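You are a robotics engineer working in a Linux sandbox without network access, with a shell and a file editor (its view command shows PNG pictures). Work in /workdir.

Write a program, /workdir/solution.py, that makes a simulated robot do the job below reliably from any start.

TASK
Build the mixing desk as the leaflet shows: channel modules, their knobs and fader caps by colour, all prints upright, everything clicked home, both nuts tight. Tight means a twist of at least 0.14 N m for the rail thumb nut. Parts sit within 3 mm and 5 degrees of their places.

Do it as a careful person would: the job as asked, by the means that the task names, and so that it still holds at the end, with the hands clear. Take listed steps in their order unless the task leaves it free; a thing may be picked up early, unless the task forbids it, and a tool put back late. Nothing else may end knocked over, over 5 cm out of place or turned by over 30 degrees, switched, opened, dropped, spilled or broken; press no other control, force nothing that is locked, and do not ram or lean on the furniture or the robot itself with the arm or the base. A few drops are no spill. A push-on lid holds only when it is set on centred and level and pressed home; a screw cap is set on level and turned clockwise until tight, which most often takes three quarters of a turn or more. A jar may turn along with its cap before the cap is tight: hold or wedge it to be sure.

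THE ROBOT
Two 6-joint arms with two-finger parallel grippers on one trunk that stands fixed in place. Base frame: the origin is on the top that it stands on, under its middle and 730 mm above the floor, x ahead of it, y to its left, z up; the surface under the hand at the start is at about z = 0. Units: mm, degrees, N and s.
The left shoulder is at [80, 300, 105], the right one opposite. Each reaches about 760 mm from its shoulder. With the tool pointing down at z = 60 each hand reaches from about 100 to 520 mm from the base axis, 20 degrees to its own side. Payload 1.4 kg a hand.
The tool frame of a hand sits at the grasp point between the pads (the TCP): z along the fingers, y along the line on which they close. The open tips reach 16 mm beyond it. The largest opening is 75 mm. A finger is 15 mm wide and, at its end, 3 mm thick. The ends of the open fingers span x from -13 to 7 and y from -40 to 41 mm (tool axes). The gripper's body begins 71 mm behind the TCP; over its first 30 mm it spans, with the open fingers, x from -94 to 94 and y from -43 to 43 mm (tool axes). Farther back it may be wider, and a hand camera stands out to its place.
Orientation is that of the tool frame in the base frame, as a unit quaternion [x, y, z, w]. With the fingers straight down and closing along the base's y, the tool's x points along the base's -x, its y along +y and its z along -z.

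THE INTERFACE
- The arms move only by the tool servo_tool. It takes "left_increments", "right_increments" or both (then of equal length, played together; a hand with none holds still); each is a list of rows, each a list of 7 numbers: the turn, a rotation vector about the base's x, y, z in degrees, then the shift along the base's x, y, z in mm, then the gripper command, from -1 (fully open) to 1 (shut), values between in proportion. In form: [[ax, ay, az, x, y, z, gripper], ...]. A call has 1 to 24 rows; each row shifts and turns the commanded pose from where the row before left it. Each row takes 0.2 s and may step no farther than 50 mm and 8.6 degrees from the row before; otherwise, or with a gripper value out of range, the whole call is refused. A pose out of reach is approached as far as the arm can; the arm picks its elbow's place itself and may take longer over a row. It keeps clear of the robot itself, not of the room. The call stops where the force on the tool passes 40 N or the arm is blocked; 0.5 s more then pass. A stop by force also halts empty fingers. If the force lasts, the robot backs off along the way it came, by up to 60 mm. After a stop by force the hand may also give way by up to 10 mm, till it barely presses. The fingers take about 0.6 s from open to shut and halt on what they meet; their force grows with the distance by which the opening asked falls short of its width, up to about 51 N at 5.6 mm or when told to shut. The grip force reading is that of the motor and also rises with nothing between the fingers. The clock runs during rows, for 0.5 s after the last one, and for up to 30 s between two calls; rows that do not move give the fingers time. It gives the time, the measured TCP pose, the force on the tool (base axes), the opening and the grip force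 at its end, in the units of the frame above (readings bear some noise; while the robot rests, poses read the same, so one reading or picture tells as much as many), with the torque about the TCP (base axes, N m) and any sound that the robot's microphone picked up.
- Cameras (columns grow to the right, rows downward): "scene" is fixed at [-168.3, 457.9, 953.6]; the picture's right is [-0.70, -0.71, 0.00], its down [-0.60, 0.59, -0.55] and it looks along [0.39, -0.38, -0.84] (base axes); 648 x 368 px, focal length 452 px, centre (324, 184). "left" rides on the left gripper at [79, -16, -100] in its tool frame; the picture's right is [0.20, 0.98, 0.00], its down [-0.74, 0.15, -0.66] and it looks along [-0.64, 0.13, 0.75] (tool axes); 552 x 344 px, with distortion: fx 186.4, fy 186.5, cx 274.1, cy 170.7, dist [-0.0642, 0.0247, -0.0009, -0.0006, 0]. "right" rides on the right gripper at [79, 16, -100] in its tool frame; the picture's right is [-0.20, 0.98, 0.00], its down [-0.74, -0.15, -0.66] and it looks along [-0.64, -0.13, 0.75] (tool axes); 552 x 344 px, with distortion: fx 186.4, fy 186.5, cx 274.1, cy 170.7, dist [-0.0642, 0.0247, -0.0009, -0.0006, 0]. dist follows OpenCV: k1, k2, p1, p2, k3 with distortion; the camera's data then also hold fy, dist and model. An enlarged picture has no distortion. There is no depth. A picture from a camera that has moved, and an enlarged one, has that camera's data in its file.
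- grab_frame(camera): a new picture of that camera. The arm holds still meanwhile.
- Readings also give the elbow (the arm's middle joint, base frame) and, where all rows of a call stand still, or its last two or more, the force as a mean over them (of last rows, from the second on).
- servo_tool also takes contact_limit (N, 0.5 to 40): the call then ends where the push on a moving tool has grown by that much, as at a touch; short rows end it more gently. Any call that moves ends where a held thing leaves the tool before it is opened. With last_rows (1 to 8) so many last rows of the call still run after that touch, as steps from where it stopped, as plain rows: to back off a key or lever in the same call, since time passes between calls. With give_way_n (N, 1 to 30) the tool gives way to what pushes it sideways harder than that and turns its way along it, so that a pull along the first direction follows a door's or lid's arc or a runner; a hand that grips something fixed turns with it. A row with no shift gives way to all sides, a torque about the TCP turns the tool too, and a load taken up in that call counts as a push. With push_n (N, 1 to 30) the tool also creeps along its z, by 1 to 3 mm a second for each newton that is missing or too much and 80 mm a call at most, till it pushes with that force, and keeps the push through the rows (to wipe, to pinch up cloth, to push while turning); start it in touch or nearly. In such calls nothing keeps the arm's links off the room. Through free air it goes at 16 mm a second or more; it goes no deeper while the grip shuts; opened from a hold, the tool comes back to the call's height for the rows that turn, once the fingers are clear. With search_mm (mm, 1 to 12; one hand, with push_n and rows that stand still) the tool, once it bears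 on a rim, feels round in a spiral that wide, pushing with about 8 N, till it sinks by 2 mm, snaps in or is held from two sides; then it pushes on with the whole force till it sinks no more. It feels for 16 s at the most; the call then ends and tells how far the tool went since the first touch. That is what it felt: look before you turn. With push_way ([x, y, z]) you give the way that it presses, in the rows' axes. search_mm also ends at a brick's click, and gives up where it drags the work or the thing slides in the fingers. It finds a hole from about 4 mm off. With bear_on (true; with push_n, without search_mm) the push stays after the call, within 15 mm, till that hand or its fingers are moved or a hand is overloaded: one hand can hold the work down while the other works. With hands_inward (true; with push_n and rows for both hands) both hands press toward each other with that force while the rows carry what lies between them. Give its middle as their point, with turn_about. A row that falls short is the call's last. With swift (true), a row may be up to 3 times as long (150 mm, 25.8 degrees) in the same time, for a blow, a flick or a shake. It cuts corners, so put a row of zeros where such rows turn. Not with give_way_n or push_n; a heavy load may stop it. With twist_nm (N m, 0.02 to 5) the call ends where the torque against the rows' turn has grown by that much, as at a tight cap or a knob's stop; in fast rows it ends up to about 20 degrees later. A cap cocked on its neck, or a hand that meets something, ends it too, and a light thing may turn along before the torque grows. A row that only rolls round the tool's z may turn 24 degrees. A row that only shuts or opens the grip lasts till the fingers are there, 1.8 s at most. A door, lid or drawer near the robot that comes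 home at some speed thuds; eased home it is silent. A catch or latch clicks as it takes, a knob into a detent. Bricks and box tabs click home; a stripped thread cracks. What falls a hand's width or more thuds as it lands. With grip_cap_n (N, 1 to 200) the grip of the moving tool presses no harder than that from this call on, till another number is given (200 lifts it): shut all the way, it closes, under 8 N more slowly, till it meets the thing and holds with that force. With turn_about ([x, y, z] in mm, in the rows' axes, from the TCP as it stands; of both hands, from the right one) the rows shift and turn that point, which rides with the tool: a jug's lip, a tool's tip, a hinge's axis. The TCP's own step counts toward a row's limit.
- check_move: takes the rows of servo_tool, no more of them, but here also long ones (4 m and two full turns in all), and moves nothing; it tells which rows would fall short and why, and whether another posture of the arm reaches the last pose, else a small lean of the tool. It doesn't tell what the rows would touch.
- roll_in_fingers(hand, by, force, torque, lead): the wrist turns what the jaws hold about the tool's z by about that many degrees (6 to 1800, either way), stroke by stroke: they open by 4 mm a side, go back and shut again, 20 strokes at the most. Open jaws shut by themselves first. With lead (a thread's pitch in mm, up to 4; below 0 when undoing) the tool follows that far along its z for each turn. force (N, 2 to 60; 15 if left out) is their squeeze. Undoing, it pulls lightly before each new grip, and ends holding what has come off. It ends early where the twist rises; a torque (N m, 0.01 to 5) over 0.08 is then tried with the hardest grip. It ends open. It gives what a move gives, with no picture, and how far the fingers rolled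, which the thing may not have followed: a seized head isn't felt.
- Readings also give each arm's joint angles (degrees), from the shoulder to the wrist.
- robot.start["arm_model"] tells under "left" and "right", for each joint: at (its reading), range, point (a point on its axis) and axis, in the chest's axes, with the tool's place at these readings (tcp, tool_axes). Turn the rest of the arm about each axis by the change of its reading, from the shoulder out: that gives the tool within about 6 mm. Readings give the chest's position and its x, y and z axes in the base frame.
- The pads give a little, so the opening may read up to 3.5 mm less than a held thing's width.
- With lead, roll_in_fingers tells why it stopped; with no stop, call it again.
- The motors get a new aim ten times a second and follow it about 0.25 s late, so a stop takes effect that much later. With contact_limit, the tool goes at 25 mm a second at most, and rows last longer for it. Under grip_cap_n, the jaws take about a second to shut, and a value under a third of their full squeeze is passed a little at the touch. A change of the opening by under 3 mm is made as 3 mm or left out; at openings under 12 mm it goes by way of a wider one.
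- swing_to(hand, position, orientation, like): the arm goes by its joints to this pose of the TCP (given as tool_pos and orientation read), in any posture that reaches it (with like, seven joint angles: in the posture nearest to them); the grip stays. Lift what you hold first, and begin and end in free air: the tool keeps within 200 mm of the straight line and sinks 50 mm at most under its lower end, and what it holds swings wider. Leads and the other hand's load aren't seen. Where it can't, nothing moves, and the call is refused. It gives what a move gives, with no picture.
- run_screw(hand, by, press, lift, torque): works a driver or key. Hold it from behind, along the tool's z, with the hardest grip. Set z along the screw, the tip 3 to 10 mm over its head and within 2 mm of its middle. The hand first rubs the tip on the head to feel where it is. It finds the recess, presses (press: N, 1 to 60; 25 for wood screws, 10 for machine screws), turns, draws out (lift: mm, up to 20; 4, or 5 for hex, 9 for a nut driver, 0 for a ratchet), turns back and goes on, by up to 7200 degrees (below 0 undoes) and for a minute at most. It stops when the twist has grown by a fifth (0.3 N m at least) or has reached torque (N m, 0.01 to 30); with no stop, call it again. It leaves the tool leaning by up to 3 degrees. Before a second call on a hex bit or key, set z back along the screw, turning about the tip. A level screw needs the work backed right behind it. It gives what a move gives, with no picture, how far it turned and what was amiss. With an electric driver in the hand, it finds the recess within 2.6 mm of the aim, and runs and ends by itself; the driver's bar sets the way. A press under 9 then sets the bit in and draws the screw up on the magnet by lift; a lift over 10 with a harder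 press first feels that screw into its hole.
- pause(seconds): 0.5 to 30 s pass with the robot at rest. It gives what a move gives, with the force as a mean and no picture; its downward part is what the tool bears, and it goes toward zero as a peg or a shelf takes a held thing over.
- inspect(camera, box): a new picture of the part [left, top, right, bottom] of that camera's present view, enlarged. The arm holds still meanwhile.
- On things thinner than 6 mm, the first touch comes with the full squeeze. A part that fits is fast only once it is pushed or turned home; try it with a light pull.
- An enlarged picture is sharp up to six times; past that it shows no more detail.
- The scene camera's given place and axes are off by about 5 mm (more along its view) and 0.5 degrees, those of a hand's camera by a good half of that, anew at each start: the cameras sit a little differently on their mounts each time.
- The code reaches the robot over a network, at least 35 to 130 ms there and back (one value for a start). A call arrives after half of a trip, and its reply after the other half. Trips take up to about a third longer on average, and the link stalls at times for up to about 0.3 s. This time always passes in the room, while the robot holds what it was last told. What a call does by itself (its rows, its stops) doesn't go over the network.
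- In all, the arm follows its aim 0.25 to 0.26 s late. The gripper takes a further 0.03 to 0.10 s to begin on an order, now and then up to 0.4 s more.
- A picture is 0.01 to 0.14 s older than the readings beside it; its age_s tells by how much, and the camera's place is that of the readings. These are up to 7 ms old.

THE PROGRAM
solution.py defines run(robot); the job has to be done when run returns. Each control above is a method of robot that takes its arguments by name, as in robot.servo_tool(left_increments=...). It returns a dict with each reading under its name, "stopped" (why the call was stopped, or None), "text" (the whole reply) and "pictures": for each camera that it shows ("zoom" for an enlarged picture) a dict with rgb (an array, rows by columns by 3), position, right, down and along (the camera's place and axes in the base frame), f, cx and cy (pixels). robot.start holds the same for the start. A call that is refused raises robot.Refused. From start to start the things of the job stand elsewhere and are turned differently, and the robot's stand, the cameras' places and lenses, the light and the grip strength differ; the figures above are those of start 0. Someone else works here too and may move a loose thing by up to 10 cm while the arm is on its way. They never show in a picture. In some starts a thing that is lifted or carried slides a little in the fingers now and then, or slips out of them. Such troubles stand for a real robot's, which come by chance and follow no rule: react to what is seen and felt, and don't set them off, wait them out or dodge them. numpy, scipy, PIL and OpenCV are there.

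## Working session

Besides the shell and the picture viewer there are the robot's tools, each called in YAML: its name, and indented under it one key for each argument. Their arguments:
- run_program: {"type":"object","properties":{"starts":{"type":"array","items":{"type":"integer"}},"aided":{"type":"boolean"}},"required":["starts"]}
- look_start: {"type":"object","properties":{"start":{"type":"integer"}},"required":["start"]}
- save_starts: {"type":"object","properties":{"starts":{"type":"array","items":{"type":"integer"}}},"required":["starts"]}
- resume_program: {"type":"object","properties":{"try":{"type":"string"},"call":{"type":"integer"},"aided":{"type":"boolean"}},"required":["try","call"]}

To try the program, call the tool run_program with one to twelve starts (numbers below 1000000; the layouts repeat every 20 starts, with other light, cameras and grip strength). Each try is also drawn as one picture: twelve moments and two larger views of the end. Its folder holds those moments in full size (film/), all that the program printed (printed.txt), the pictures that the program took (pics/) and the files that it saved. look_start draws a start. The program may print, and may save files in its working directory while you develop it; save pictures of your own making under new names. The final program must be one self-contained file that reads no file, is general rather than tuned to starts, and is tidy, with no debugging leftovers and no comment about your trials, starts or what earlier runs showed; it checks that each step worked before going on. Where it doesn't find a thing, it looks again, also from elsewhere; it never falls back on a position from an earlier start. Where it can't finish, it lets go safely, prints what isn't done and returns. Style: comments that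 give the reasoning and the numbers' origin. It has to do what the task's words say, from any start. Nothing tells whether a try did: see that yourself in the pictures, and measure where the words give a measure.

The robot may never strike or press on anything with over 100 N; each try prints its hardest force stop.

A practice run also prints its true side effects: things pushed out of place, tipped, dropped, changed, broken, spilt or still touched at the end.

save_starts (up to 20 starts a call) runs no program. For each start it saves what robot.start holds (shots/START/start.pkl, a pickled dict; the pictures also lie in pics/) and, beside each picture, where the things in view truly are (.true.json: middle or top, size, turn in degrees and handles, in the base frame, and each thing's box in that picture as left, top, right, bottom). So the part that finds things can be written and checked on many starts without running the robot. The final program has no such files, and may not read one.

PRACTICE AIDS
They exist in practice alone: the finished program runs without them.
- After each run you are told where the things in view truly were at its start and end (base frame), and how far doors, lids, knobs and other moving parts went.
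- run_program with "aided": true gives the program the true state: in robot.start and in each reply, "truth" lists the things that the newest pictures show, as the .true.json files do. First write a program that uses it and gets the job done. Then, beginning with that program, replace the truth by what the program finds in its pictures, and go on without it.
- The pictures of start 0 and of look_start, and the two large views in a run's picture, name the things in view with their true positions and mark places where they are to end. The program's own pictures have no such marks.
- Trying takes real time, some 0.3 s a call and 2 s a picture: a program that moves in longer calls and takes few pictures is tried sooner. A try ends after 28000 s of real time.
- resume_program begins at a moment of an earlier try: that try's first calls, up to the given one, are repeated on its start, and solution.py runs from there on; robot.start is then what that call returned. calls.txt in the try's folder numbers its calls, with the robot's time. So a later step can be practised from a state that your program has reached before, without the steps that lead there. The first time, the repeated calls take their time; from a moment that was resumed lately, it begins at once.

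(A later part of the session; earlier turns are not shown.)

```bash
cd /workdir; cat src/70_job.py; cat dev/core.py dev/hook.py dev/tracer.py dev/load.py tools/ed.py
```

```text
# --------------------------------------------------------------------------
# Picking, fitting and putting down
# --------------------------------------------------------------------------

# How far a part may sit off its expected place in the fingers (tool axes): as it is
# taken, and once it has slid. It cannot leave the plane between the pads.
SNUG, SLID = leeway((1, 2, 1), (1, 0.8, 1)), leeway((2, 10, 2), (5, 1, 5))
# The joints' friction shows as up to 3 N, so TOUCH is a sure sign of contact. Push fits
# take up to 30 N; at 40 N the robot would back off. The arm gives 1 mm to STIFFNESS.
TOUCH, FIRM, STIFFNESS = 7.0, 32.0, 1.7
# Where to aim (mm off the seat) at each try to get a part in.
AIMS = [(0, 0), (0, 0), (0.7, 0), (-0.7, 0), (0, 0.7), (0, -0.7)]


class Job(Planner):
    """Builds the desk. While a part is held, self.arm is the arm that holds it."""

    def __init__(self, robot):
        super().__init__(robot, kit())
        self.arm = self.width = self.taken = self.leeway = self.held = None

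    def pick(self, part, whim):
        """Look at the part from just above, since it may have been moved, and take it."""
        for _ in range(3):
            (_, arm, tool, width), before = self.choose(part, whim), part.T
            arm.span = open_for(width)
            self.go(arm, arm.joints(backed(tool, way_out(part, inv(before) @ tool))))
            if not self.inspect(arm, part):
                raise Setback("it is no longer where it was")
            step = step_of(part.T @ inv(before), part.middle)
            if norm(step[:3]) < 5 and norm(step[3:]) < 3:
                break
        else:
            raise Setback("its place stays unclear")
        tool = part.T @ inv(before) @ tool
        self.reach(arm, tool, way_out(part, inv(part.T) @ tool))
        self.arm, self.width, self.leeway = arm, width, SNUG
        arm.grip(0)
        # The fingers push the part to their middle.
        taken = inv(arm.tool) @ part.T
        self.taken = self.held = at(0, place(inv(tool) @ part.T)[1] - place(taken)[1], 0) @ taken
        self.check_grip()
        arm.lower(-LIFT)
        self.look_at_load(part, arm.look(self.things(but=part), place(arm.tool @ self.held),
                                         part.shape.radius + 15))

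    def reach(self, arm, tool, distance):
        """Come in along the fingers, lined up before their tips pass the part."""
        tips = [(0, 0, TIP)]
        arm.settle(backed(tool, distance - 3), tips, 1.0)
        arm.glide(tool)
        arm.settle(tool, tips, 0.8)

    def check_grip(self):
        # The pads give, so that the opening reads up to 3.5 mm less than the width.
        if not -4 < self.arm.opening - self.width < 2.5:
            raise Setback("it is not between the fingers as it should be")

    def look_at_load(self, part, view):
        """See how the part sits in the fingers."""
        self.check_grip()
        tool = self.arm.tool
        axes = np.kron(np.eye(2), tool[:3, :3])
        found = fit([(part.shape, tool @ self.taken)], view, axes @ self.leeway)
        if found.score < part.least_score + 0.15:
            slid = fit([(part.shape, tool @ self.taken)], view, axes @ SLID)
            if slid.score > found.score + 0.1:
                found, self.taken, self.leeway = slid, inv(tool) @ slid.T, 2 * SNUG
        if found.score < part.least_score - 0.15:
            raise Setback("it is not to be seen between the fingers")
        self.held = inv(tool) @ found.T
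        self.arm.load = balls(apply(self.held, part.skin[::3]), 2)
        return found

    def look_at_desk(self, arm, view, loose):
        """Fit the desk with the modules that have clicked into it."""
        fixed = [p for p in self.parts if p.fitted and isinstance(p, Module)]
        known = [(p.shape, p.T) for p in self.parts if p.T is not None and p not in (*fixed, loose)]
        view.blockers += known
        desk = fit([(DESK, HERE), *((p.shape, p.seat) for p in fixed)], view, arm.spread(),
                   np.zeros(3))
        if desk.score < 0.45 or desk.length < 200:
            raise Setback("the desk is not seen well enough")
        return desk

    def locate(self, part):
        """Where the held part is on the desk, from one picture that shows both."""
        arm = self.arm
        view = arm.look([], apply(arm.tool @ self.held, part.shape.centre), 75)
        load = self.look_at_load(part, view)
        view.blockers.append((part.shape, load.T))
        arm.anchor(view, self.look_at_desk(arm, view, part))
        return arm.tool @ self.held, load.covariance

    def align(self, part, goal):
        """Bring the part to a pose by pictures, to a third of what its seat forgives."""
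        for round_ in range(8):
            T, _ = self.locate(part)
            off = apply(T, part.feet) - apply(goal, part.feet)
            if (norm(off[:, :2]).max() < 0.35 + 0.05 * round_ and abs(off[:, 2]).max() < 1.5
                    and angle_between(T[:3, 2], Z) < 1.5):
                break
            self.arm.settle(goal @ inv(self.held), apply(self.held, part.feet), 0.3)

    def press(self, limit, dips=0):
        """Go down in short steps till the part clicks or pushes back with that force."""
        arm, clicks = self.arm, self.arm.clicks
        for step in range(30):
            if arm.clicks > clicks or arm.force[2] > limit:
                break
            (arm.dip if step < dips else arm.lower)(2.2)
        return arm.clicks > clicks

    def ease(self, more=0):
        """Take back the push, so that the hand does not spring down when it opens."""
        self.arm.lower(-max(self.arm.force[2], 0) / STIFFNESS - more)

    def touched(self, part, T, doubt, height):
        """The part rests on a rim of known height. That tells its distance from the camera,
        which the pictures leave in doubt."""
        step, _ = heighten(doubt + 1e-3 * np.eye(6), Z, height - place(T)[2], 0.3)
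        T = nudge(step, apply(T, part.shape.centre)) @ T
        self.taken, self.leeway = inv(self.arm.tool) @ T, SNUG / 3

    def insert(self, part, seat):
        """Feel the part into its seat, then push it home."""
        rim = place(seat)[2] + part.entry
        for aim in AIMS:
            self.align(part, at(aim, part.entry + HOVER) @ seat)
            if self.press(TOUCH, dips=3):
                return
            T, doubt = self.locate(part)
            if place(T)[2] < rim - 2.5:
                self.press(FIRM)
                return
            self.touched(part, T, doubt, rim)
            self.ease(HOVER)
        raise Setback("it does not go in")

    def let_go(self, part):
        """Open and draw back along the fingers."""
        arm, part.T = self.arm, self.arm.tool @ self.held
        arm.grip(open_for(self.width))
        self.arm, arm.load = None, arm.load[:0]
        arm.glide(backed(arm.tool, way_out(part, inv(self.held))))

    def at_home(self, arm, part):
        """Whether a picture shows the part in its seat, to half of what the job allows."""
        view = arm.look([], apply(part.T, part.shape.centre), 75)
        view.blockers.append((part.shape, part.T))
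        desk = self.look_at_desk(arm, view, part)
        arm.learn(view, desk)
        view = arm.look(self.things(but=part), apply(part.T, part.shape.centre),
                        part.shape.radius + 12)
        arm.anchor(view, desk)
        return True

    def seat(self, part, tool):
        arm = self.arm
        seat = tool @ self.held
        self.go(arm, arm.joints(at(0, 0, part.entry + HOVER + 12) @ tool), but=part)
        self.locate(part)
        arm.glide(at(0, 0, part.entry + HOVER + 2) @ seat @ inv(self.held))
        if isinstance(part, Nut):
            self.screw(part, seat)
        else:
            self.insert(part, seat)
        self.locate(part)
        self.ease()
        self.let_go(part)
        part.T = seat
        part.fitted = self.at_home(arm, part)

    def put_down(self, part, tool):
        arm = self.arm
        self.go(arm, arm.joints(at(0, 0, LIFT) @ tool), but=part)
        arm.glide(at(0, 0, 3) @ tool)
        arm.settle(tool, [(0, 0, TIP)], 1.0)
        self.let_go(part)
        part.last_seen, part.T = part.middle, None

    def fit_part(self, part, whim):
        """One go at a part: to its seat, or to a place where it can be held better."""
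        self.find(part)
        self.pick(part, whim)
        arm, hold = self.arm, inv(self.held)
        rooms, seatings = self.outlook(part, 0)
        cost, tools = self.seating(arm, rooms[self.arms.index(arm)], part,
                                   Holds(hold[None], np.array([self.width]), None))
        if cost[0] > DIRECT_LIMIT:
            detour = self.layover(arm, part, hold, self.width, rooms, seatings)
            if detour.cost < cost[0]:
                return self.put_down(part, detour.tool)
        if not np.isfinite(cost[0]):
            raise Setback("there is no place to take it to")
        self.seat(part, tools[0])
import glob,pickle,time,sys,json,os
for f in sorted(glob.glob('/workdir/src/*.py')): exec(compile(open(f).read(),f,'exec'))
np.set_printoptions(suppress=True,linewidth=200,precision=2)
cv2.setNumThreads(1)
def draw(view,items,scale=1,im=None,col=(0,255,0)):
    if im is None: im=cv2.resize(np.clip(view.rgb[...,::-1],0,255).astype(np.uint8),None,fx=scale,fy=scale,interpolation=cv2.INTER_CUBIC)
    for shape,T in items:
        e=view.edges(shape,T)
        for p,w in zip(e.pixel,e.weight):
            u=(p+.5)*scale-.5;cv2.circle(im,(int(u[0]*16),int(u[1]*16)),12,col if w>.5 else (255,0,255),-1,cv2.LINE_AA,4)
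    return im
def crop(im,view,shape,T,scale,pad=15,size=None):
    uv=view.project(apply(T,shape.corners))*scale;a=np.maximum(uv.min(0)-pad,0).astype(int);b=np.minimum(uv.max(0)+pad,im.shape[1::-1]).astype(int)
    return im[a[1]:b[1],a[0]:b[0]]
def label(im,t):
    im=np.ascontiguousarray(im);cv2.putText(im,t,(3,12),0,.42,(0,0,0),3);cv2.putText(im,t,(3,12),0,.42,(255,255,255),1);return im
def sheet(ims,cols,out='/workdir/view/a.png',cell=None):
    ims=[i for i in ims if i.size]
    if cell: ims=[cv2.resize(i,None,fx=min(cell[0]/i.shape[1],cell[1]/i.shape[0]),fy=min(cell[0]/i.shape[1],cell[1]/i.shape[0]),interpolation=cv2.INTER_AREA) for i in ims]
    h=max(i.shape[0] for i in ims);w=max(i.shape[1] for i in ims);M=np.zeros(((len(ims)+cols-1)//cols*h,cols*w,3),np.uint8)
    for k,i in enumerate(ims): r,c=divmod(k,cols);M[r*h:r*h+i.shape[0],c*w:c*w+i.shape[1]]=i
    cv2.imwrite(out,M)
def truth(s):
    out={}
    for f in glob.glob(f'/workdir/shots/{s%20}/pics/*.true.json'):
        for t in json.load(open(f))['things']: out[(t['name'],tuple(t['centre']))]=t
    return list(out.values())
def desk_true(s):
    b=[t for t in truth(s) if t['name']=='blue channel module'][0]['centre'];return at(b[0]-51,b[1]-261,48)
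def pfit(build,P,keys,sets,spread,iters=4,reach=(4,3,2,2),quiet=False):
    """sets: list of [view, T]; fits params and poses"""
    from scipy.spatial import cKDTree
    P=dict(P)
    for it in range(iters):
        S=build(P);dS=[build({**P,k:P[k]+1e-3}) for k in keys];H=np.eye(len(keys))*.05;g=np.zeros(len(keys));sc=[]
        for st in sets:
            v=st[0];f=fit([(S,st[1])],v,spread,rough=it==0);sc.append(f.score)
            e=v.edges(S,f.T)
            if len(e.pixel)<3: continue
            o,c=nearest_edges(v,e,reach[min(it,len(reach)-1)]);loc=apply(inv(f.T),e.points)
            idx=cKDTree(S.points+S.soft[:,None]*S.out).query(loc)[1]
            B=np.stack([dot(((d.points+d.soft[:,None]*d.out-S.points-S.soft[:,None]*S.out)[idx]*1e3)@f.T[:3,:3].T,e.gain) if len(d.points)==len(S.points) else 0*o for d in dS],1)
            A=slopes(e,apply(f.T,S.centre))@spread;r=o;W=e.weight*c/(1+(o/1.5)**2)
            K=np.linalg.solve((A.T*W)@A+np.eye(6)*2,(A.T*W)@np.c_[B,r]);M=np.c_[B,r];N=(M.T*W)@M-((A.T*W)@M).T@K
            H+=N[:-1,:-1];g+=N[:-1,-1];st[1]=f.T
        d=np.linalg.solve(H,g)
        for k,x in zip(keys,d):P[k]+=float(np.clip(x,-1,1))
    sd=np.sqrt(np.diag(np.linalg.inv(H)))
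    if not quiet: print(' '.join(f'{k}={P[k]:.2f}({s:.2f})' for k,s in zip(keys,sd)));print('scores',np.array(sc))
    return P
"""dev layer: logs pictures with their model poses"""
import core,pickle,time,os
from core import *
T0=time.time()
LOG=open('log.txt','a',buffering=1)
def log(*a): print(f'[{time.time()-T0:5.0f} c{Proxy.n}]',*a,file=LOG)
class Proxy:
    n=0
    def __init__(s,r): s._r=r;s.start=r.start;s.Refused=r.Refused;s.last=r.start
    def __getattr__(s,k):
        f=getattr(s._r,k)
        def g(**kw):
            r=f(**kw);Proxy.n+=1
            if 'left_tool_pos' in r: s.last=r
            if r.get('stopped'): log('STOPPED',r['stopped'])
            for l in r['text'].splitlines():
                if l.startswith('heard'): log(l)
            return r
        return g
os.makedirs('v',exist_ok=True)
_init=View.__init__
def init(s,picture,T,blockers=()): _init(s,picture,T,blockers);s.picture=picture
View.__init__=init
_look=Arm.look
def look(s,*a,**k):
    v=_look(s,*a,**k);v.n=Proxy.n
    pickle.dump(dict(png=cv2.imencode('.png',v.picture['rgb'][...,::-1])[1],pic={k:x for k,x in v.picture.items() if k!='rgb'},T=v.T,q=s.q,arm=s.name,opening=s.opening,errors=s.errors,cast=s.cast,stand=s.stand,mount=s.mount,frames=s.frames(s.q)),open(f'v/{v.n:04d}.pkl','wb'))
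    return v
Arm.look=look
"""dev layer: log what the job does"""
from hook import *
def wrap(cls,name,after=None,before=None):
    f=getattr(cls,name)
    def g(s,*a,**k):
        if before: before(s,*a,**k)
        r=f(s,*a,**k)
        if after: after(s,r,*a,**k)
        return r
    setattr(cls,name,g)
def tilt(T): return round(float(angle_between(T[:3,2],Z)),1)
def htilt(T): return None if T is None else round(float(angle_between(T[:3,2],-Z)))
r1=lambda x:np.round(x,1)
wrap(Part,'study',lambda s,r,v,f:log('study',s.name,getattr(v,'n',0),r,r1(s.middle),'tilt',tilt(s.T),'ev',s.evidence.round()))
wrap(Planner,'choose',lambda s,r,p,w:log('choose',p.name,r.arm.name,'cost',r1(r.cost),'lean',htilt(r.tool),'w',r1(r.width),'hold',r1(place(inv(p.T)@r.tool)),htilt(inv(p.T)@r.tool)))
wrap(Job,'look_at_load',lambda s,r,p,v:log('  load',v.n,f'{r.score:.2f} {r.length:.0f} open {s.arm.opening}',r1(step_of(s.held@inv(s.taken),apply(s.taken,p.shape.centre)))))
wrap(Job,'look_at_desk',lambda s,r,a,v,p:log('  desk',v.n,f'{r.score:.2f} {r.length:.0f}',r1(step_of(r.T,place(p.seat)))))
def _loc(s,r,p):
    T=r[0];log('  at',r1(place(T)-place(p.seat)),'tilt',r1(swing(Z,T[:3,2])[:2]),'feet',r1(apply(T,p.feet)[:,:2]-place(p.seat)[:2]).ravel() if len(p.feet)>1 else '','F',s.arm.force)
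wrap(Job,'locate',_loc)
_press=Job.press
def press(s,*a,**k):
    rows=[];play=s.arm.play;t0=place(s.arm.tool)
    def p(*a,**k): play(*a,**k);rows.append(f'{(place(s.arm.tool)-t0)[2]:.1f}:{s.arm.force[2]:.0f}')
    s.arm.play=p
    try: r=_press(s,*a,**k)
    finally: del s.arm.play
    log('  press',r,*rows,'side',r1(place(s.arm.tool)-t0)[:2]);return r
Job.press=press
wrap(Job,'seat',before=lambda s,p,t:log('SEAT',p.name,'lean',htilt(t),'q',s.arm.joints(t).round()))
wrap(Job,'put_down',before=lambda s,p,t:log('PUT',p.name,'lean',htilt(t),'at',r1(place(t@s.held)),'tilt',tilt(t@s.held)))
def snapshot(job,tag):
    d=dict(n=Proxy.n,arms=[{k:v for k,v in a.__dict__.items() if k not in('robot',)} for a in job.arms],parts=[{k:getattr(p,k) for k in('T','doubt','evidence','fitted','last_seen')} for p in job.parts],
           job={k:getattr(job,k) for k in('width','taken','leeway','held')},arm=job.arm and job.arm.name)
    os.makedirs('s',exist_ok=True);pickle.dump(d,open(f's/{Proxy.n:04d}.pkl','wb'));log('snapshot',Proxy.n,tag)
def restore(robot,path):
    d=pickle.load(open(path,'rb'));start=robot.start
    class Rb: pass
    Rb.start=pickle.load(open(f"/workdir/shots/{int(path.split('start')[1].split('/')[0])%20}/start.pkl",'rb'))
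    job=Job(Rb);px=Proxy(robot);Proxy.n=d['n']
    for a,x in zip(job.arms,d['arms']): a.__dict__.update(x);a.robot=px
    for p,x in zip(job.parts,d['parts']): p.__dict__.update(x)
    job.__dict__.update(d['job']);job.arm=d['arm'] and job.arms[d['arm']=='right'];job.furnish();return job
from core import *
def numbers(run): return sorted(int(os.path.basename(f)[:4]) for f in glob.glob(f'/workdir/runs/{run}/v/*.pkl'))
def load(run,n,blockers=()):
    d=pickle.load(open(f'/workdir/runs/{run}/v/{n:04d}.pkl','rb'))
    if 'png' in d: im=cv2.imdecode(d['png'],1)
    else: im=cv2.imread([x for x in sorted(glob.glob(f'/workdir/runs/{run}/pics/*.png')) if '/000_' not in x][numbers(run).index(n)])
    p=dict(d['pic'],rgb=im[...,::-1]);v=View(p,d['T'],[*blockers,(UPPER_ARM,d['frames'][1]),(hand_shape(round(d['opening']+1)),d['frames'][5])]);v.rgb/=d.get('cast',1);v.d=d;v.n=n;v.picture=p;return v
def bench(run,parts=()):
    s=int(run.split('start')[1])
    class Rb: start=pickle.load(open(f'/workdir/shots/{s%20}/start.pkl','rb'))
    b=Planner(Rb,list(parts))
    for n in numbers(run):
        d=pickle.load(open(f'/workdir/runs/{run}/v/{n:04d}.pkl','rb'));a=b.arms[d['arm']=='right'];a.errors,a.stand,a.mount=d['errors'],d['stand'],d['mount'];a.cast=d.get('cast',np.ones(3))
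    b.furnish();return b
def show_blobs(v,B,sc=1):
    im=draw(v,[],sc)
    for bl in B:
        u=v.project(bl.middle)*sc;r=bl.radius*v.focal[0]/((bl.middle-v.eye)@v.T[:3,2])*sc
        cv2.circle(im,u.astype(int),int(r),{'red':(0,0,255),'green':(0,255,0),'blue':(255,0,0),'yellow':(0,255,255),'orange':(0,128,255),None:(255,0,255)}[bl.tone],1)
    return im
def sub(f,*pairs):
    f='/workdir/src/'+f if '/' not in f else f
    s=open(f).read()
    for a,b in pairs:
        assert a in s,(f,a);s=s.replace(a,b)
    open(f,'w').write(s)
def between(f,a,b,new):
    f='/workdir/src/'+f if '/' not in f else f
    s=open(f).read();i=s.index(a);j=s.index(b,i+1) if b else len(s);open(f,'w').write(s[:i]+new+s[j:])
```

View /workdir/start0/pics/000_scene.png

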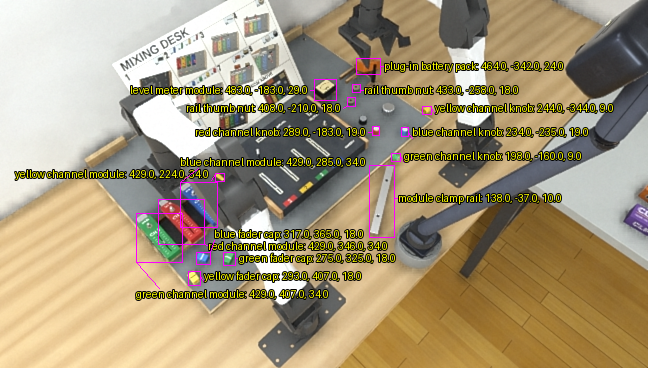

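run_program:
  starts: [0,11,1,14]

```text
start 0: the program ran to its end; ended at 453 s after 400 calls; force stops 1, the hardest at 41 N; side effects: desk rail is still touched; picture: runs/017_start0/film.png
truly, at the start (base frame, mm): module clamp rail middle [138.0, -37.0, 10.0], turned -60.0 degrees; red channel module middle [429.0, 346.0, 34.0], turned -90.0 degrees; red channel knob middle [289.0, -183.0, 19.0], turned 35.0 degrees; green channel module middle [429.0, 407.0, 34.0], turned -90.0 degrees; yellow channel module middle [429.0, 224.0, 34.0], turned -90.0 degrees; green channel knob middle [198.0, -160.0, 9.0], turned -89.0 degrees; green fader cap middle [275.0, 325.0, 18.0], turned 24.0 degrees; yellow fader cap middle [293.0, 407.0, 18.0], turned -95.0 degrees; blue channel module middle [429.0, 285.0, 34.0], turned -90.0 degrees; blue channel knob middle [234.0, -235.0, 19.0], turned 102.0 degrees; blue fader cap middle [317.0, 365.0, 18.0], turned 115.0 degrees; yellow channel knob middle [244.0, -344.0, 9.0], turned -7.0 degrees; rail thumb nut middle [408.0, -210.0, 18.0], turned 174.0 degrees; rail thumb nut middle [433.0, -258.0, 18.0], turned -13.0 degrees; level meter module middle [483.0, -183.0, 29.0], turned -90.0 degrees; plug-in battery pack middle [464.0, -342.0, 24.0], turned 83.0 degrees
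truly, at the end (base frame, mm): module clamp rail middle [416.0, 58.0, 66.0], turned 91.0 degrees; red channel module middle [353.0, 137.0, 59.0], turned -90.0 degrees; red channel knob middle [289.0, -183.0, 19.0], turned 35.0 degrees; red fader cap middle [242.0, 269.0, 18.0], turned -93.0 degrees; green channel module middle [353.0, 33.0, 59.0], turned -90.0 degrees; yellow channel module middle [353.0, 85.0, 59.0], turned -90.0 degrees; green channel knob middle [198.0, -160.0, 9.0], turned -89.0 degrees; green fader cap middle [275.0, 325.0, 18.0], turned 24.0 degrees; yellow fader cap middle [293.0, 407.0, 18.0], turned -95.0 degrees; blue channel module middle [354.0, -19.0, 59.0], turned -90.0 degrees; blue channel knob middle [234.0, -235.0, 19.0], turned 102.0 degrees; blue fader cap middle [317.0, 365.0, 18.0], turned 115.0 degrees; yellow channel knob middle [244.0, -344.0, 9.0], turned -7.0 degrees; rail thumb nut middle [408.0, -210.0, 18.0], turned 174.0 degrees; rail thumb nut middle [433.0, -258.0, 18.0], turned -13.0 degrees; level meter module middle [483.0, -183.0, 29.0], turned -90.0 degrees
the left arm was stopped: stopped in row 2 (left hand): the force on the tool passed its limit at 41 N (the readings are from after the stop); the commanded pose is now the measured one

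start 11: the program ran to its end; ended at 477 s after 433 calls; force stops 0; side effects: none; picture: runs/017_start11/film.png
truly, at the start (base frame, mm): module clamp rail middle [101.0, 62.0, 10.0], turned 91.0 degrees; red channel module middle [379.0, 346.0, 34.0], turned -90.0 degrees; red channel knob middle [223.0, -213.0, 19.0], turned -90.0 degrees; red fader cap middle [214.0, 218.0, 18.0], turned 177.0 degrees; green channel module middle [379.0, 407.0, 34.0], turned -90.0 degrees; yellow channel module middle [379.0, 224.0, 34.0], turned -90.0 degrees; green channel knob middle [165.0, -156.0, 19.0], turned 11.0 degrees; green fader cap middle [199.0, 271.0, 18.0], turned 21.0 degrees; blue channel module middle [379.0, 285.0, 34.0], turned -90.0 degrees; blue channel knob middle [207.0, -258.0, 19.0], turned 10.0 degrees; yellow channel knob middle [222.0, -352.0, 9.0], turned 5.0 degrees; rail thumb nut middle [377.0, -163.0, 18.0], turned -122.0 degrees; rail thumb nut middle [353.0, -235.0, 18.0], turned -90.0 degrees; level meter module middle [433.0, -183.0, 29.0], turned -90.0 degrees; plug-in battery pack middle [498.0, -264.0, 29.0], turned 96.0 degrees; stub aerial middle [353.0, -295.0, 59.0], turned -90.0 degrees
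truly, at the end (base frame, mm): module clamp rail middle [127.0, -14.0, 10.0], turned 90.0 degrees; red channel module middle [304.0, 137.0, 59.0], turned -90.0 degrees; red channel knob middle [223.0, -213.0, 19.0], turned -90.0 degrees; green channel module middle [303.0, 33.0, 59.0], turned -90.0 degrees; yellow channel module middle [303.0, 85.0, 59.0], turned -90.0 degrees; green channel knob middle [165.0, -156.0, 19.0], turned 11.0 degrees; yellow fader cap middle [257.0, 384.0, 18.0], turned 39.0 degrees; blue channel module middle [303.0, -19.0, 59.0], turned -90.0 degrees; blue channel knob middle [207.0, -258.0, 19.0], turned 10.0 degrees; blue fader cap middle [197.0, 355.0, 18.0], turned -99.0 degrees; yellow channel knob middle [222.0, -352.0, 9.0], turned 5.0 degrees; rail thumb nut middle [377.0, -163.0, 18.0], turned -122.0 degrees; rail thumb nut middle [353.0, -235.0, 18.0], turned -90.0 degrees; level meter module middle [433.0, -183.0, 29.0], turned -90.0 degrees; plug-in battery pack middle [498.0, -264.0, 29.0], turned 96.0 degrees; stub aerial middle [353.0, -295.0, 59.0], turned -90.0 degrees
ok 940 104

start 1: the program ran to its end; ended at 494 s after 449 calls; force stops 0; side effects: desk blue is still touched; picture: runs/017_start1/film.png
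truly, at the start (base frame, mm): module clamp rail middle [145.0, -44.0, 10.0], turned -80.0 degrees; red channel module middle [429.0, 246.0, 34.0], turned -90.0 degrees; red channel knob middle [228.0, -273.0, 19.0], turned 116.0 degrees; red fader cap middle [199.0, 68.0, 14.0], turned -101.0 degrees; green channel module middle [429.0, 307.0, 34.0], turned -90.0 degrees; yellow channel module middle [429.0, 124.0, 34.0], turned -90.0 degrees; green channel knob middle [239.0, -225.0, 19.0], turned 147.0 degrees; green fader cap middle [198.0, 205.0, 14.0], turned 124.0 degrees; yellow fader cap middle [237.0, 294.0, 18.0], turned 124.0 degrees; blue channel module middle [429.0, 185.0, 34.0], turned -90.0 degrees; blue channel knob middle [273.0, -360.0, 19.0], turned -90.0 degrees; blue fader cap middle [254.0, 230.0, 18.0], turned 15.0 degrees; yellow channel knob middle [268.0, -391.0, 19.0], turned 6.0 degrees; rail thumb nut middle [403.0, -275.0, 18.0], turned -90.0 degrees; rail thumb nut middle [403.0, -335.0, 18.0], turned -90.0 degrees; level meter module middle [521.0, -320.0, 27.0], turned 66.0 degrees
truly, at the end (base frame, mm): module clamp rail middle [145.0, -44.0, 10.0], turned -80.0 degrees; red channel module middle [429.0, 246.0, 34.0], turned -90.0 degrees; red channel knob middle [228.0, -273.0, 19.0], turned 116.0 degrees; green channel module middle [354.0, -67.0, 59.0], turned -90.0 degrees; yellow channel module middle [355.0, -15.0, 59.0], turned -90.0 degrees; green fader cap middle [198.0, 205.0, 14.0], turned 124.0 degrees; yellow fader cap middle [237.0, 294.0, 18.0], turned 124.0 degrees; blue channel module middle [356.0, -119.0, 69.0], turned -90.0 degrees; blue channel knob middle [273.0, -360.0, 19.0], turned -90.0 degrees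; blue fader cap middle [254.0, 230.0, 18.0], turned 15.0 degrees; yellow channel knob middle [268.0, -391.0, 19.0], turned 6.0 degrees; rail thumb nut middle [403.0, -275.0, 18.0], turned -90.0 degrees; rail thumb nut middle [403.0, -335.0, 18.0], turned -90.0 degrees; level meter module middle [521.0, -320.0, 27.0], turned 66.0 degrees; plug-in battery pack middle [212.0, -416.0, 29.0], turned 112.0 degrees; stub aerial middle [403.0, -395.0, 59.0], turned -90.0 degrees
it does not go in

start 14: the program ran to its end; ended at 380 s after 317 calls; force stops 0; side effects: desk rail is still touched; picture: runs/017_start14/film.png
truly, at the start (base frame, mm): module clamp rail middle [174.0, -44.0, 10.0], turned 87.0 degrees; red channel module middle [429.0, 46.0, 34.0], turned -90.0 degrees; red channel knob middle [273.0, -513.0, 19.0], turned -90.0 degrees; red fader cap middle [304.0, -66.0, 18.0], turned 179.0 degrees; green channel module middle [429.0, 107.0, 34.0], turned -90.0 degrees; yellow channel module middle [429.0, -76.0, 34.0], turned -90.0 degrees; green channel knob middle [234.0, -486.0, 19.0], turned 59.0 degrees; green fader cap middle [270.0, -12.0, 18.0], turned 157.0 degrees; yellow fader cap middle [317.0, 84.0, 18.0], turned 176.0 degrees; blue channel module middle [429.0, -15.0, 34.0], turned -90.0 degrees; blue channel knob middle [221.0, -532.0, 19.0], turned -149.0 degrees; blue fader cap middle [253.0, 68.0, 18.0], turned 45.0 degrees; yellow channel knob middle [244.0, -627.0, 19.0], turned -152.0 degrees; rail thumb nut middle [431.0, -453.0, 18.0], turned -161.0 degrees; rail thumb nut middle [403.0, -535.0, 18.0], turned -90.0 degrees; level meter module middle [557.0, -508.0, 27.0], turned -5.0 degrees
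truly, at the end (base frame, mm): module clamp rail middle [416.0, -241.0, 66.0], turned 90.0 degrees; red channel module middle [355.0, -163.0, 59.0], turned -90.0 degrees; red channel knob middle [273.0, -513.0, 19.0], turned -90.0 degrees; red fader cap middle [304.0, -66.0, 18.0], turned 179.0 degrees; green channel module middle [355.0, -267.0, 60.0], turned -90.0 degrees; yellow channel module middle [354.0, -215.0, 59.0], turned -90.0 degrees; green channel knob middle [234.0, -486.0, 19.0], turned 59.0 degrees; green fader cap middle [270.0, -12.0, 18.0], turned 157.0 degrees; yellow fader cap middle [317.0, 84.0, 18.0], turned 176.0 degrees; blue channel module middle [355.0, -319.0, 59.0], turned -90.0 degrees; blue channel knob middle [221.0, -532.0, 19.0], turned -149.0 degrees; blue fader cap middle [253.0, 68.0, 18.0], turned 45.0 degrees; yellow channel knob middle [244.0, -627.0, 19.0], turned -152.0 degrees; rail thumb nut middle [431.0, -453.0, 18.0], turned -161.0 degrees; rail thumb nut middle [403.0, -535.0, 18.0], turned -90.0 degrees; level meter module middle [557.0, -508.0, 27.0], turned -5.0 degrees
the desk is not seen well enough
```

```bash
cd /workdir; cut -c1-200 runs/017_start0/log.txt | head -220
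```

```text
[   89 c44] calibrated
[  103 c50] study left nut 50 True [  28.7 -234.2  -29.1] tilt 0.0 ev [53. 13.]
[  107 c52] study right nut 52 True [  53.6 -282.1  -29.1] tilt 0.0 ev [58. 39.]
[  117 c56] study green knob 56 True [-181.3 -183.3  -39.4] tilt 90.0 ev [43.  8.]
[  118 c57] study blue knob 57 True [-145.5 -258.   -29.3] tilt 0.0 ev [69. 20.]
[  118 c57] study rail 54 True [-240.7  -59.9  -36.4] tilt 0.9 ev [212. 191.]
[  119 c58] study rail 58 True [-240.2  -60.8  -36.6] tilt 0.9 ev [327. 258.]
[  150 c69] study aerial 69 True [  24.6 -323.1   19.2] tilt 0.0 ev [100.  -1.]
[  175 c75] study red knob 75 True [ -90.7 -207.9  -29.4] tilt 0.0 ev [62. 17.]
[  177 c76] study meter 76 True [ 103.1 -208.3  -14.9] tilt 0.0 ev [278.  98.  98. 123.]
[  178 c77] study phones knob 77 True [ -41.7 -210.4  -29.9] tilt 0.0 ev [54.  7.]
[  179 c78] study master knob 78 True [ -64.6 -287.5  -29.3] tilt 0.3 ev [58. 18.]
[  199 c85] study yellow knob 85 True [-138.6 -367.5  -38.5] tilt 90.1 ev [41.  4.]
[  207 c88] study red fader cap 88 True [-138.3  246.3  -30.2] tilt 0.0 ev [58. 43. 45. 44.]
[  207 c88] study yellow module 87 True [ 35.3 199.  -13.6] tilt 1.8 ev [311. 192. 179. 105.]
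[  209 c89] study yellow module 89 True [ 36.1 199.  -14.3] tilt 0.9 ev [706. 306. 297. 144.]
[  222 c95] study red module 95 True [ 38.7 324.6 -14.6] tilt 3.3 ev [279.  93. 109. 119.]
[  223 c96] study red module 96 True [ 38.6 324.1 -14.6] tilt 1.5 ev [596. 212. 236. 147.]
[  225 c97] study blue module 95 True [ 38.7 262.9 -14.9] tilt 1.4 ev [396. 164. 162. 142.]
[  227 c98] study blue module 98 True [ 38.3 262.6 -14.7] tilt 1.2 ev [783. 325. 322. 189.]
[  240 c103] study green fader cap 103 True [-104.6  301.5  -30.2] tilt 0.0 ev [72. 31. 44. 41.]
[  240 c103] study green module 102 True [ 42.8 385.3 -19.8] tilt 0.0 ev [270. 168. 169. 148.]
[  242 c104] study green module 104 True [ 40.  384.  -16.7] tilt 0.9 ev [680. 384. 361. 309.]
[  243 c105] study blue fader cap 105 True [-62.7 341.6 -29.9] tilt 0.0 ev [67. 49. 39. 49.]
[  251 c110] study yellow fader cap 110 True [-87.5 384.  -29.7] tilt 0.1 ev [63. 34. 40. 34.]
[  281 c118] study battery 118 True [  85.4 -371.3  -20.7] tilt 26.0 ev [154. 119. 120.  49.]
[  281 c118] missing []
[  286 c119] snapshot 119 red module
[  287 c119] choose red module left cost 0.0 lean 2 w 34.6 hold [-0.  0. 22.] 0
[  296 c122] study red module 122 True [ 37.2 324.  -14.9] tilt 1.4 ev [983. 366. 387. 248.]
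[  309 c129]   load 129 0.80 807 open 33.3 [ 0.1 -0.3  0.1 -0.3  0.1  0.7]
[  309 c129] SEAT red module lean 0 q [-27.  19.  94.  64.   1. -28.]
[  318 c131]   load 131 0.80 807 open 33.3 [ 0.8 -0.3  0.2 -0.  -0.2  0.4]
[  318 c131]   desk 131 0.87 956 [ 0.3  0.3  0.2 -1.4  1.3 -0.3]
[  318 c131]   at [ 3.7 -0.5 27.3] tilt [-0.9 -0.3] feet [-31.2  -0.4  38.8  -1.1] F [ 0.6  0.  -0.9]
[  324 c133]   load 133 0.81 779 open 33.3 [ 0.7 -0.1  0.   0.1 -0.2  0.1]
[  324 c133]   desk 133 0.87 1045 [-0.1 -0.1 -0.  -1.1 -1.2 -0.4]
[  324 c133]   at [-1.2  0.8 15.3] tilt [0.1 0.6] feet [-36.4   0.5  33.6   1. ] F [ 0.9  0.  -0.5]
[  337 c138]   load 138 0.81 782 open 33.3 [ 0.6 -0.   0.   0.2 -0.2 -0.1]
[  338 c138]   desk 138 0.86 1053 [-0.   0.2  0.1  0.2  0.8  0.2]
[  338 c138]   at [-0.5 -0.8 12.8] tilt [0.2 0. ] feet [-35.5  -0.7  34.5  -0.8] F [-1.5  0.5 -1.9]
[  346 c142]   load 142 0.82 779 open 33.3 [ 0.8  0.   0.   0.2 -0.2 -0.1]
[  347 c142]   desk 142 0.86 1063 [-0.  -0.   0.1  0.4  0.4  0.1]
[  347 c142]   at [-0.6 -0.6 13.3] tilt [-0.2 -0.1] feet [-35.6  -0.5  34.4  -0.6] F [-0.8  0.7 -0.8]
[  353 c145]   load 145 0.83 776 open 33.3 [ 0.9  0.   0.1  0.3 -0.3 -0.1]
[  353 c145]   desk 145 0.86 1055 [ 0.  -0.  -0.  -0.2  0.1  0. ]
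[  353 c145]   at [ 0.2 -0.4 13.3] tilt [-0.1  0.1] feet [-34.8  -0.3  35.2  -0.5] F [-1.3  0.3 -1.4]
[  357 c147]   load 147 0.79 807 open 33.3 [ 0.7 -0.1  0.   0.1 -0.2 -0. ]
[  357 c147]   desk 147 0.86 1057 [-0.  -0.1  0.1  0.5  0.2  0.2]
[  357 c147]   at [-0.3  0.1 13.1] tilt [0.3 0.1] feet [-35.4   0.2  34.6   0.1] F [ 1.2 -1.2 -0.9]
[  384 c154]   press False -2.1:-1 -3.2:-1 -4.3:2 -5.1:6 -6.4:5 -7.8:6 -9.2:10 side [ 0.3 -0.3]
[  385 c155]   load 155 0.81 807 open 33.3 [ 0.5 -0.1  0.   0.2 -0.2 -0.1]
[  385 c155]   desk 155 0.85 1023 [ 0.1  0.  -0.  -0.3 -0.1 -1. ]
[  385 c155]   at [-0.   0.1  5. ] tilt [0.5 0.7] feet [-35.2   0.2  34.8   0.1] F [ 2.2 -0.4 10.1]
[  394 c158] heard: snap
[  394 c158]   press True -1.3:13 -3.7:12 -5.6:17 side [-0.1  0.1]
[  395 c159]   load 159 0.82 807 open 33.3 [ 0.4 -0.2  0.1  0.2 -0.2 -0.1]
[  395 c159]   desk 159 0.84 1002 [ 0.1  0.1 -0.   0.1 -0.1 -1. ]
[  395 c159]   at [-0.1  0.1  0.4] tilt [0.3 0.4] feet [-35.2   0.2  34.8   0.1] F [ 2.  -1.4 16.6]
[  404 c163]   desk 163 0.82 1000 [ 0.  -0.1  0.  -0.2 -0.1  2.2]
[  406 c165] snapshot 165 yellow module
[  406 c165] choose yellow module left cost 0.6 lean 1 w 34.6 hold [ 0.  0. 22.] 0
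[  410 c167] study yellow module 167 True [ 38.2 200.1 -14.4] tilt 0.0 ev [1104.  487.  450.  222.]
[  419 c174]   load 174 0.82 792 open 33.3 [-0.2  0.4 -0.1 -0.9 -0.2  0.2]
[  419 c174] SEAT yellow module lean 1 q [-34.  24.  87.  65.   1. -34.]
[  426 c176]   load 176 0.84 798 open 33.3 [-0.6  0.5 -0.2 -0.6 -0.1 -0.1]
[  426 c176]   desk 176 0.83 1893 [ 0.   0.1  0.3 -0.1  0.9 -0.1]
[  426 c176]   at [-1.  -2.3 24.4] tilt [0.3 0.1] feet [-36.   -2.   34.   -2.5] F [-0.2  0.2 -0.8]
[  430 c178]   load 178 0.85 780 open 33.3 [-0.3  0.5 -0.1 -0.6 -0.2 -0.2]
[  430 c178]   desk 178 0.82 1843 [-0.1 -0.   0.   0.2  0.1  0.2]
[  430 c178]   at [-0.6  0.6 14.3] tilt [0.2 0.1] feet [-35.6   0.6  34.4   0.7] F [ 1.1 -1.1 -0.9]
[  445 c184]   load 184 0.85 777 open 33.3 [-0.3  0.5 -0.1 -0.6 -0.3 -0.2]
[  445 c184]   desk 184 0.82 1847 [ 0.   0.1 -0.  -0.2 -0.2 -0. ]
[  445 c184]   at [-0.3  0.9 12.9] tilt [-0.2 -0. ] feet [-35.3   0.8  34.7   0.9] F [ 0.3  0.3 -1.1]
[  459 c190]   load 190 0.85 777 open 33.3 [-0.4  0.5 -0.  -0.6 -0.3 -0.2]
[  459 c190]   desk 190 0.82 1810 [-0.  -0.  -0.3 -0.9 -1.5  0.1]
[  459 c190]   at [ 0.8  1.6 12.8] tilt [ 0.4 -0.1] feet [-34.2   1.7  35.8   1.7] F [ 1.3 -0.1 -0.6]
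[  466 c193]   load 193 0.85 777 open 33.3 [-0.4  0.5 -0.1 -0.6 -0.3 -0.2]
[  466 c193]   desk 193 0.82 1845 [-0.1 -0.   0.  -0.3  0.2 -0. ]
[  466 c193]   at [ 0.3 -0.1 14.1] tilt [ 0.2 -0.1] feet [-34.6  -0.2  35.4   0.2] F [ 0.2  0.2 -1.6]
[  484 c199]   press False -0.9:-0 -2.9:-0 -4.7:1 -6.4:3 -8.3:6 -9.3:8 side [-0.5 -0.1]
[  485 c200]   load 200 0.85 777 open 33.3 [-0.3  0.5 -0.1 -0.6 -0.3 -0.2]
[  485 c200]   desk 200 0.79 1804 [ 0.   0.  -0.   0.4 -0.  -1. ]
[  485 c200]   at [-0.8 -0.2  5.8] tilt [0.2 0.5] feet [-35.9  -0.2  34.1  -0.1] F [ 2.1 -0.8  7.8]
[  495 c204] heard: snap
[  495 c204]   press True -0.6:11 -1.7:13 -3.9:12 -5.8:12 side [0.1 0.7]
[  496 c205]   load 205 0.86 777 open 33.3 [-0.3  0.4 -0.  -0.6 -0.3 -0.1]
[  497 c205]   desk 205 0.78 1769 [ 0.1  0.1  0.1  0.1  0.6 -0.7]
[  497 c205]   at [-0.7 -0.1  0.6] tilt [-0.2  0.3] feet [-35.8  -0.2  34.2  -0.2] F [ 1.7 -0.3 12. ]
[  503 c209]   desk 209 0.78 1953 [-0.1 -0.1 -0.1 -0.1 -0.   1.6]
[  505 c211] snapshot 211 green module
[  505 c211] choose green module left cost 0.6 lean 1 w 34.6 hold [-0. -0. 22.] 0
[  509 c213] study green module 213 True [ 40.5 382.6 -15.6] tilt 0.8 ev [1093.  570.  548.  434.]
[  518 c220]   load 220 0.81 801 open 33.3 [-0.5 -0.1 -0.1 -0.2  0.1 -0.4]
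[  518 c220] SEAT green module lean 1 q [-40.  31.  76.  69.   1. -40.]
[  525 c222]   load 222 0.79 799 open 33.3 [-0.4  0.4 -0.1  0.4 -0.1 -1.4]
[  525 c222]   desk 222 0.79 2473 [-0.  -0.   0.3  0.6  0.7  0.6]
[  525 c222]   at [-2.  -2.3 25.3] tilt [-0.1  0.8] feet [-37.1  -2.   32.9  -2.6] F [ 0.4 -0.6  0.1]
[  529 c224]   load 224 0.80 799 open 33.3 [-0.5  0.5 -0.1  0.5 -0.1 -1.6]
[  529 c224]   desk 224 0.81 2422 [-0.   0.   0.  -0.1  0.1 -0.1]
[  529 c224]   at [-0.5 -0.7 16. ] tilt [0.2 0.2] feet [-35.5  -0.6  34.5  -0.7] F [ 0.3 -1.6 -0.8]
[  546 c230]   load 230 0.82 799 open 33.3 [-0.6  0.6 -0.2  0.6 -0.1 -1.7]
[  546 c230]   desk 230 0.82 2357 [ 0.1  0.1 -0.1 -0.9 -0.9 -0.3]
[  546 c230]   at [ 0.8  0.4 15. ] tilt [-0. -0.] feet [-34.1   0.4  35.9   0.3] F [-0.6  0.3 -0.7]
[  562 c236]   load 236 0.79 799 open 33.3 [-0.6  0.4 -0.2  0.4 -0.  -1.5]
[  562 c236]   desk 236 0.82 2365 [-0.1 -0.1 -0.1 -0.5 -0.7  0.3]
[  562 c236]   at [-0.4  0.7 12.2] tilt [ 0.2 -0.1] feet [-35.4   0.6  34.6   1. ] F [ 0.4 -0.6 -1. ]
[  579 c242]   load 242 0.80 799 open 33.3 [-0.5  0.6 -0.2  0.6 -0.1 -1.6]
[  579 c242]   desk 242 0.82 2370 [ 0.1  0.2 -0.1 -0.2  0.3 -0.3]
[  579 c242]   at [-0.4 -0.9 14.2] tilt [-0.3 -0.2] feet [-35.4  -1.   34.6  -0.9] F [-2.6  1.  -1.7]
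[  597 c248]   load 248 0.81 799 open 33.3 [-0.6  0.5 -0.2  0.5 -0.1 -1.7]
[  597 c248]   desk 248 0.81 2365 [-0.  -0.1  0.2  0.9  0.8  0.2]
[  597 c248]   at [-0.2 -0.8 13.3] tilt [0.2 0.1] feet [-35.2  -0.7  34.8  -0.7] F [ 1.3  0.8 -0.2]
[  615 c254]   load 254 0.80 799 open 33.3 [-0.6  0.6 -0.2  0.6 -0.1 -1.6]
[  615 c254]   desk 254 0.82 2369 [-0.   0.1  0.  -0.3 -0.7 -0.3]
[  615 c254]   at [ 0.2  0.4 14.2] tilt [-0.2  0. ] feet [-34.8   0.4  35.2   0.4] F [-1.   0.8 -1.3]
[  636 c261]   press False -1.3:-1 -3.5:-2 -6.0:-0 -6.9:4 -8.3:4 -9.5:7 -10.6:9 side [-0.7 -0.5]
[  637 c262]   load 262 0.81 799 open 33.3 [-0.7  0.5 -0.3  0.6 -0.1 -1.8]
[  637 c262]   desk 262 0.83 2244 [ 0.2  0.1 -0.1 -0.5  0.1 -0.9]
[  637 c262]   at [-0.2 -0.   4.8] tilt [0.2 0.3] feet [-35.2  -0.   34.8   0. ] F [ 2.3 -0.6  9. ]
[  648 c266] heard: snap
[  648 c266]   press True -0.7:11 -1.6:15 -3.4:11 -5.7:14 side [-0.1 -0.4]
[  649 c267]   load 267 0.82 799 open 33.3 [-0.9  0.5 -0.3  0.6  0.  -1.7]
[  649 c267]   desk 267 0.83 2171 [ 0.   0.  -0.1 -0.1 -0.5 -0.9]
[  649 c267]   at [-0.1  0.1 -0.2] tilt [0.1 0.2] feet [-35.1   0.1  34.9   0.2] F [ 1.4 -0.3 13.7]
[  657 c271]   desk 271 0.80 2386 [-0.1 -0.2  0.   0.1  0.3  1.9]
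[  659 c273] snapshot 273 blue module
[  659 c273] choose blue module left cost 1.1 lean 15 w 34.6 hold [-3.1  0.  21.6] 15
[  665 c275] study blue module 275 True [ 40.3 260.7 -15.6] tilt 0.9 ev [1193.  513.  492.  306.]
[  676 c281]   load 281 0.82 735 open 33.3 [ 0.6 -0.  -0.5 -1.1  0.2  0.9]
[  676 c281] SEAT blue module lean 15 q [-50.  30.  77.  60. -11. -50.]
[  684 c283]   load 283 0.79 744 open 33.3 [ 0.4  0.4 -0.5 -0.5  0.2  0.1]
[  684 c283]   desk 283 0.81 2186 [ 0.1  0.1  0.1 -0.2  0.1 -0.2]
[  684 c283]   at [-3.4 -1.1 29.6] tilt [-0.   0.3] feet [-38.4  -0.9  31.6  -1.2] F [ 0.8 -0.5  0.3]
[  688 c285]   load 285 0.79 750 open 33.3 [ 0.5  0.1 -0.6 -0.5  0.1 -0.3]
[  688 c285]   desk 285 0.78 2100 [-0.   0.   0.2  1.   0.7  0. ]
[  688 c285]   at [-0.6 -0.4 14.7] tilt [-0.   0.1] feet [-35.6  -0.5  34.4  -0.3] F [-0.7 -0.3 -0.1]
[  702 c291]   load 291 0.78 747 open 33.3 [ 0.4  0.1 -0.6 -0.5  0.2 -0.3]
[  702 c291]   desk 291 0.76 2067 [ 0.  -0.  -0.1  0.1 -0.   0.3]
[  702 c291]   at [ 0.   0.7 13. ] tilt [-0.1  0. ] feet [-35.    0.7  35.    0.5] F [ 0.8 -1.7 -0.1]
[  718 c297]   load 297 0.79 753 open 33.3 [ 0.4  0.2 -0.5 -0.4  0.1 -0.3]
[  718 c297]   desk 297 0.77 2073 [-0.   0.  -0.1 -0.4 -0.1  0.1]
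[  718 c297]   at [ 0.6 -0.3 13.4] tilt [-0.   0.1] feet [-34.4  -0.2  35.6  -0.4] F [ 0.2 -0.4 -1.3]
[  725 c300]   load 300 0.79 747 open 33.3 [ 0.3  0.2 -0.5 -0.4  0.2 -0.3]
[  725 c300]   desk 300 0.77 2106 [ 0.  -0.   0.  -0.3 -0.1 -0.5]
[  725 c300]   at [ 0.3  0.1 14.1] tilt [0.  0.1] feet [-34.7  -0.1  35.3   0.3] F [-0.7  0.6 -0.4]
[  745 c306]   press False -2.8:-1 -4.6:-0 -6.3:2 -7.8:4 -9.3:7 -10.0:9 side [0.2 0.5]
[  746 c307]   load 307 0.79 750 open 33.3 [ 0.3  0.1 -0.6 -0.5  0.2 -0.3]
[  746 c307]   desk 307 0.75 1848 [ 0.1  0.1  0.   0.   0.7 -1. ]
[  746 c307]   at [0.5 0.1 5.1] tilt [0.2 0.1] feet [-34.5  -0.   35.5   0.2] F [-0.2 -0.9  9.3]
[  758 c311] heard: snap
[  758 c311]   press True -0.8:11 -2.0:13 -4.3:12 -5.9:15 side [0.4 0.2]
[  759 c312]   load 312 0.81 744 open 33.3 [ 0.2  0.1 -0.5 -0.5  0.2 -0.2]
[  759 c312]   desk 312 0.75 1786 [ 0.1  0.   0.   0.2  0.2 -1. ]
[  759 c312]   at [0.9 0.1 0.2] tilt [ 0.  -0.2] feet [-34.1   0.   35.9   0.2] F [ 0.5  0.  15. ]
[  767 c316]   desk 316 0.79 2198 [-0.1 -0.1 -0.2 -1.2 -1.4  1.6]
[  769 c318] snapshot 318 rail
[  769 c318] choose rail left cost 4.7 lean 14 w 18 hold [ 0.  -5.  28.8] 15
[  773 c320] study rail 320 True [-240.5  -59.1  -37.7] tilt 1.2 ev [606. 336.]
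[  780 c326]   load 326 0.90 381 open 17.4 [-1.4  0.1 -0.4 -0.3  0.5 -0.1]
[  781 c326] SEAT rail lean 15 q [ -24.   20.   93.   56.   14. -115.]
[  793 c329]   load 329 0.94 347 open 17.4 [-1.7 -0.  -0.5 -0.4  0.5 -0.2]
[  793 c329]   desk 329 0.76 2823 [ 0.  -0.1 -0.  -0.2 -0.8  0.7]
[  793 c329]   at [ 1.5  3.3 45. ] tilt [0.6 0.3] feet [  1.7  55.3   1.3 -48.7] F [-1.2  0.6 -3. ]
[  796 c331]   load 331 0.94 347 open 17.4 [-1.6 -0.1 -0.5 -0.5  0.6 -0.1]
[  796 c331]   desk 331 0.74 2782 [ 0.  -0.1 -0.  -0.2 -0.4  0.7]
[  796 c331]   at [ 0.3  2.1 34.9] tilt [0.5 0.3] feet [  0.4  54.1   0.2 -49.9] F [ 0.5 -0.6 -1.1]
[  804 c337]   load 337 0.94 347 open 17.4 [-1.6 -0.  -0.5 -0.4  0.6 -0.2]
[  805 c337]   desk 337 0.75 2815 [ 0.  -0.1 -0.   0.2  0.3 -0.3]
[  805 c337]   at [ 0.2 -1.1 36.1] tilt [-0.2  0. ] feet [  0.2  50.9   0.1 -53.1] F [-0.4  0.3 -1.4]
[  812 c343]   load 343 0.95 338 open 17.4 [-1.6 -0.2 -0.4 -0.4  0.5 -0.2]
[  812 c343]   desk 343 0.75 2776 [ 0.  -0.   0.1  0.6  0.8  0.1]
[  812 c343]   at [-0.8 -0.1 34.9] tilt [0.2 0.1] feet [ -0.6  51.9  -1.  -52.1] F [-0.9  0.7 -1.6]
[  819 c349]   load 349 0.94 344 open 17.4 [-1.6 -0.2 -0.5 -0.4  0.5 -0.2]
[  819 c349]   desk 349 0.74 2819 [ 0.  -0.   0.1  0.3  0.6  0.2]
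[  819 c349]   at [ 0.1 -0.5 35.6] tilt [-0.2 -0.1] feet [  0.3  51.5  -0.  -52.5] F [-0.6 -0.4 -2.9]
[  829 c355]   load 355 0.94 347 open 17.4 [-1.6 -0.1 -0.5 -0.4  0.6 -0.2]
[  829 c355]   desk 355 0.74 2751 [-0.  -0.  -0.1 -0.2 -0.4  0. ]
[  829 c355]   at [-0.1  0.8 33.9] tilt [0.  0.1] feet [ -0.2  52.8  -0.1 -51.2] F [-1.5  0.8 -1.9]
[  837 c361]   load 361 0.95 338 open 17.4 [-1.6 -0.2 -0.4 -0.4  0.5 -0.2]
[  837 c361]   desk 361 0.75 2826 [ 0.   0.  -0.  -0.6 -0.7  0.1]
[  837 c361]   at [ 0.6  0.3 35.4] tilt [0.1 0.1] feet [  0.5  52.3   0.8 -51.7] F [ 0.2  0.3 -1.7]
[  843 c366]   load 366 0.94 347 open 17.4 [-1.7 -0.  -0.5 -0.4  0.6 -0.3]
[  843 c366]   desk 366 0.74 2792 [-0.  -0.1 -0.1 -0.1 -0.3 -0.1]
[  843 c366]   at [ 0.1  0.1 35.3] tilt [-0.2 -0. ] feet [  0.2  52.1   0.1 -51.9] F [ 0.5  0.  -2.2]
[  888 c387]   press False 0.4:-2 -2.2:-2 -4.4:-2 -6.3:-1 -8.7:-1 -11.5:-0 -12.3:-1 -15.0:-1 -17.0:-2 -18.7:-1 -21.1:-2 -23.6:-2 -25.4:0 -27.6:-2 -29.3:0 -30.6:-1 -34.8:-1 -36.0:-1 -37.3:4 -37.9:3 -38
[  889 c388]   load 388 0.92 341 open 17.4 [-2.  -0.5 -0.5 -0.4  0.5 -0.7]
[  889 c388]   desk 388 0.75 2402 [-0.   0.2 -0.1 -0.3 -0.7 -1.5]
[  889 c388]   at [-0.3 -0.6 -1.2] tilt [0.  0.6] feet [ -0.5  51.4  -0.1 -52.6] F [0.3 2.1 8.8]
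[  934 c400] STOPPED stopped in row 2 (left hand): the force on the tool passed its limit at 41 N (the readings are from after the stop); the commanded pose is now the measured one
[  934 c400] SETBACK the left arm was stopped: stopped in row 2 (left hand): the force on the tool passed its limit at 41 N (the readings are from after the stop); the commanded pose is now the measur
```

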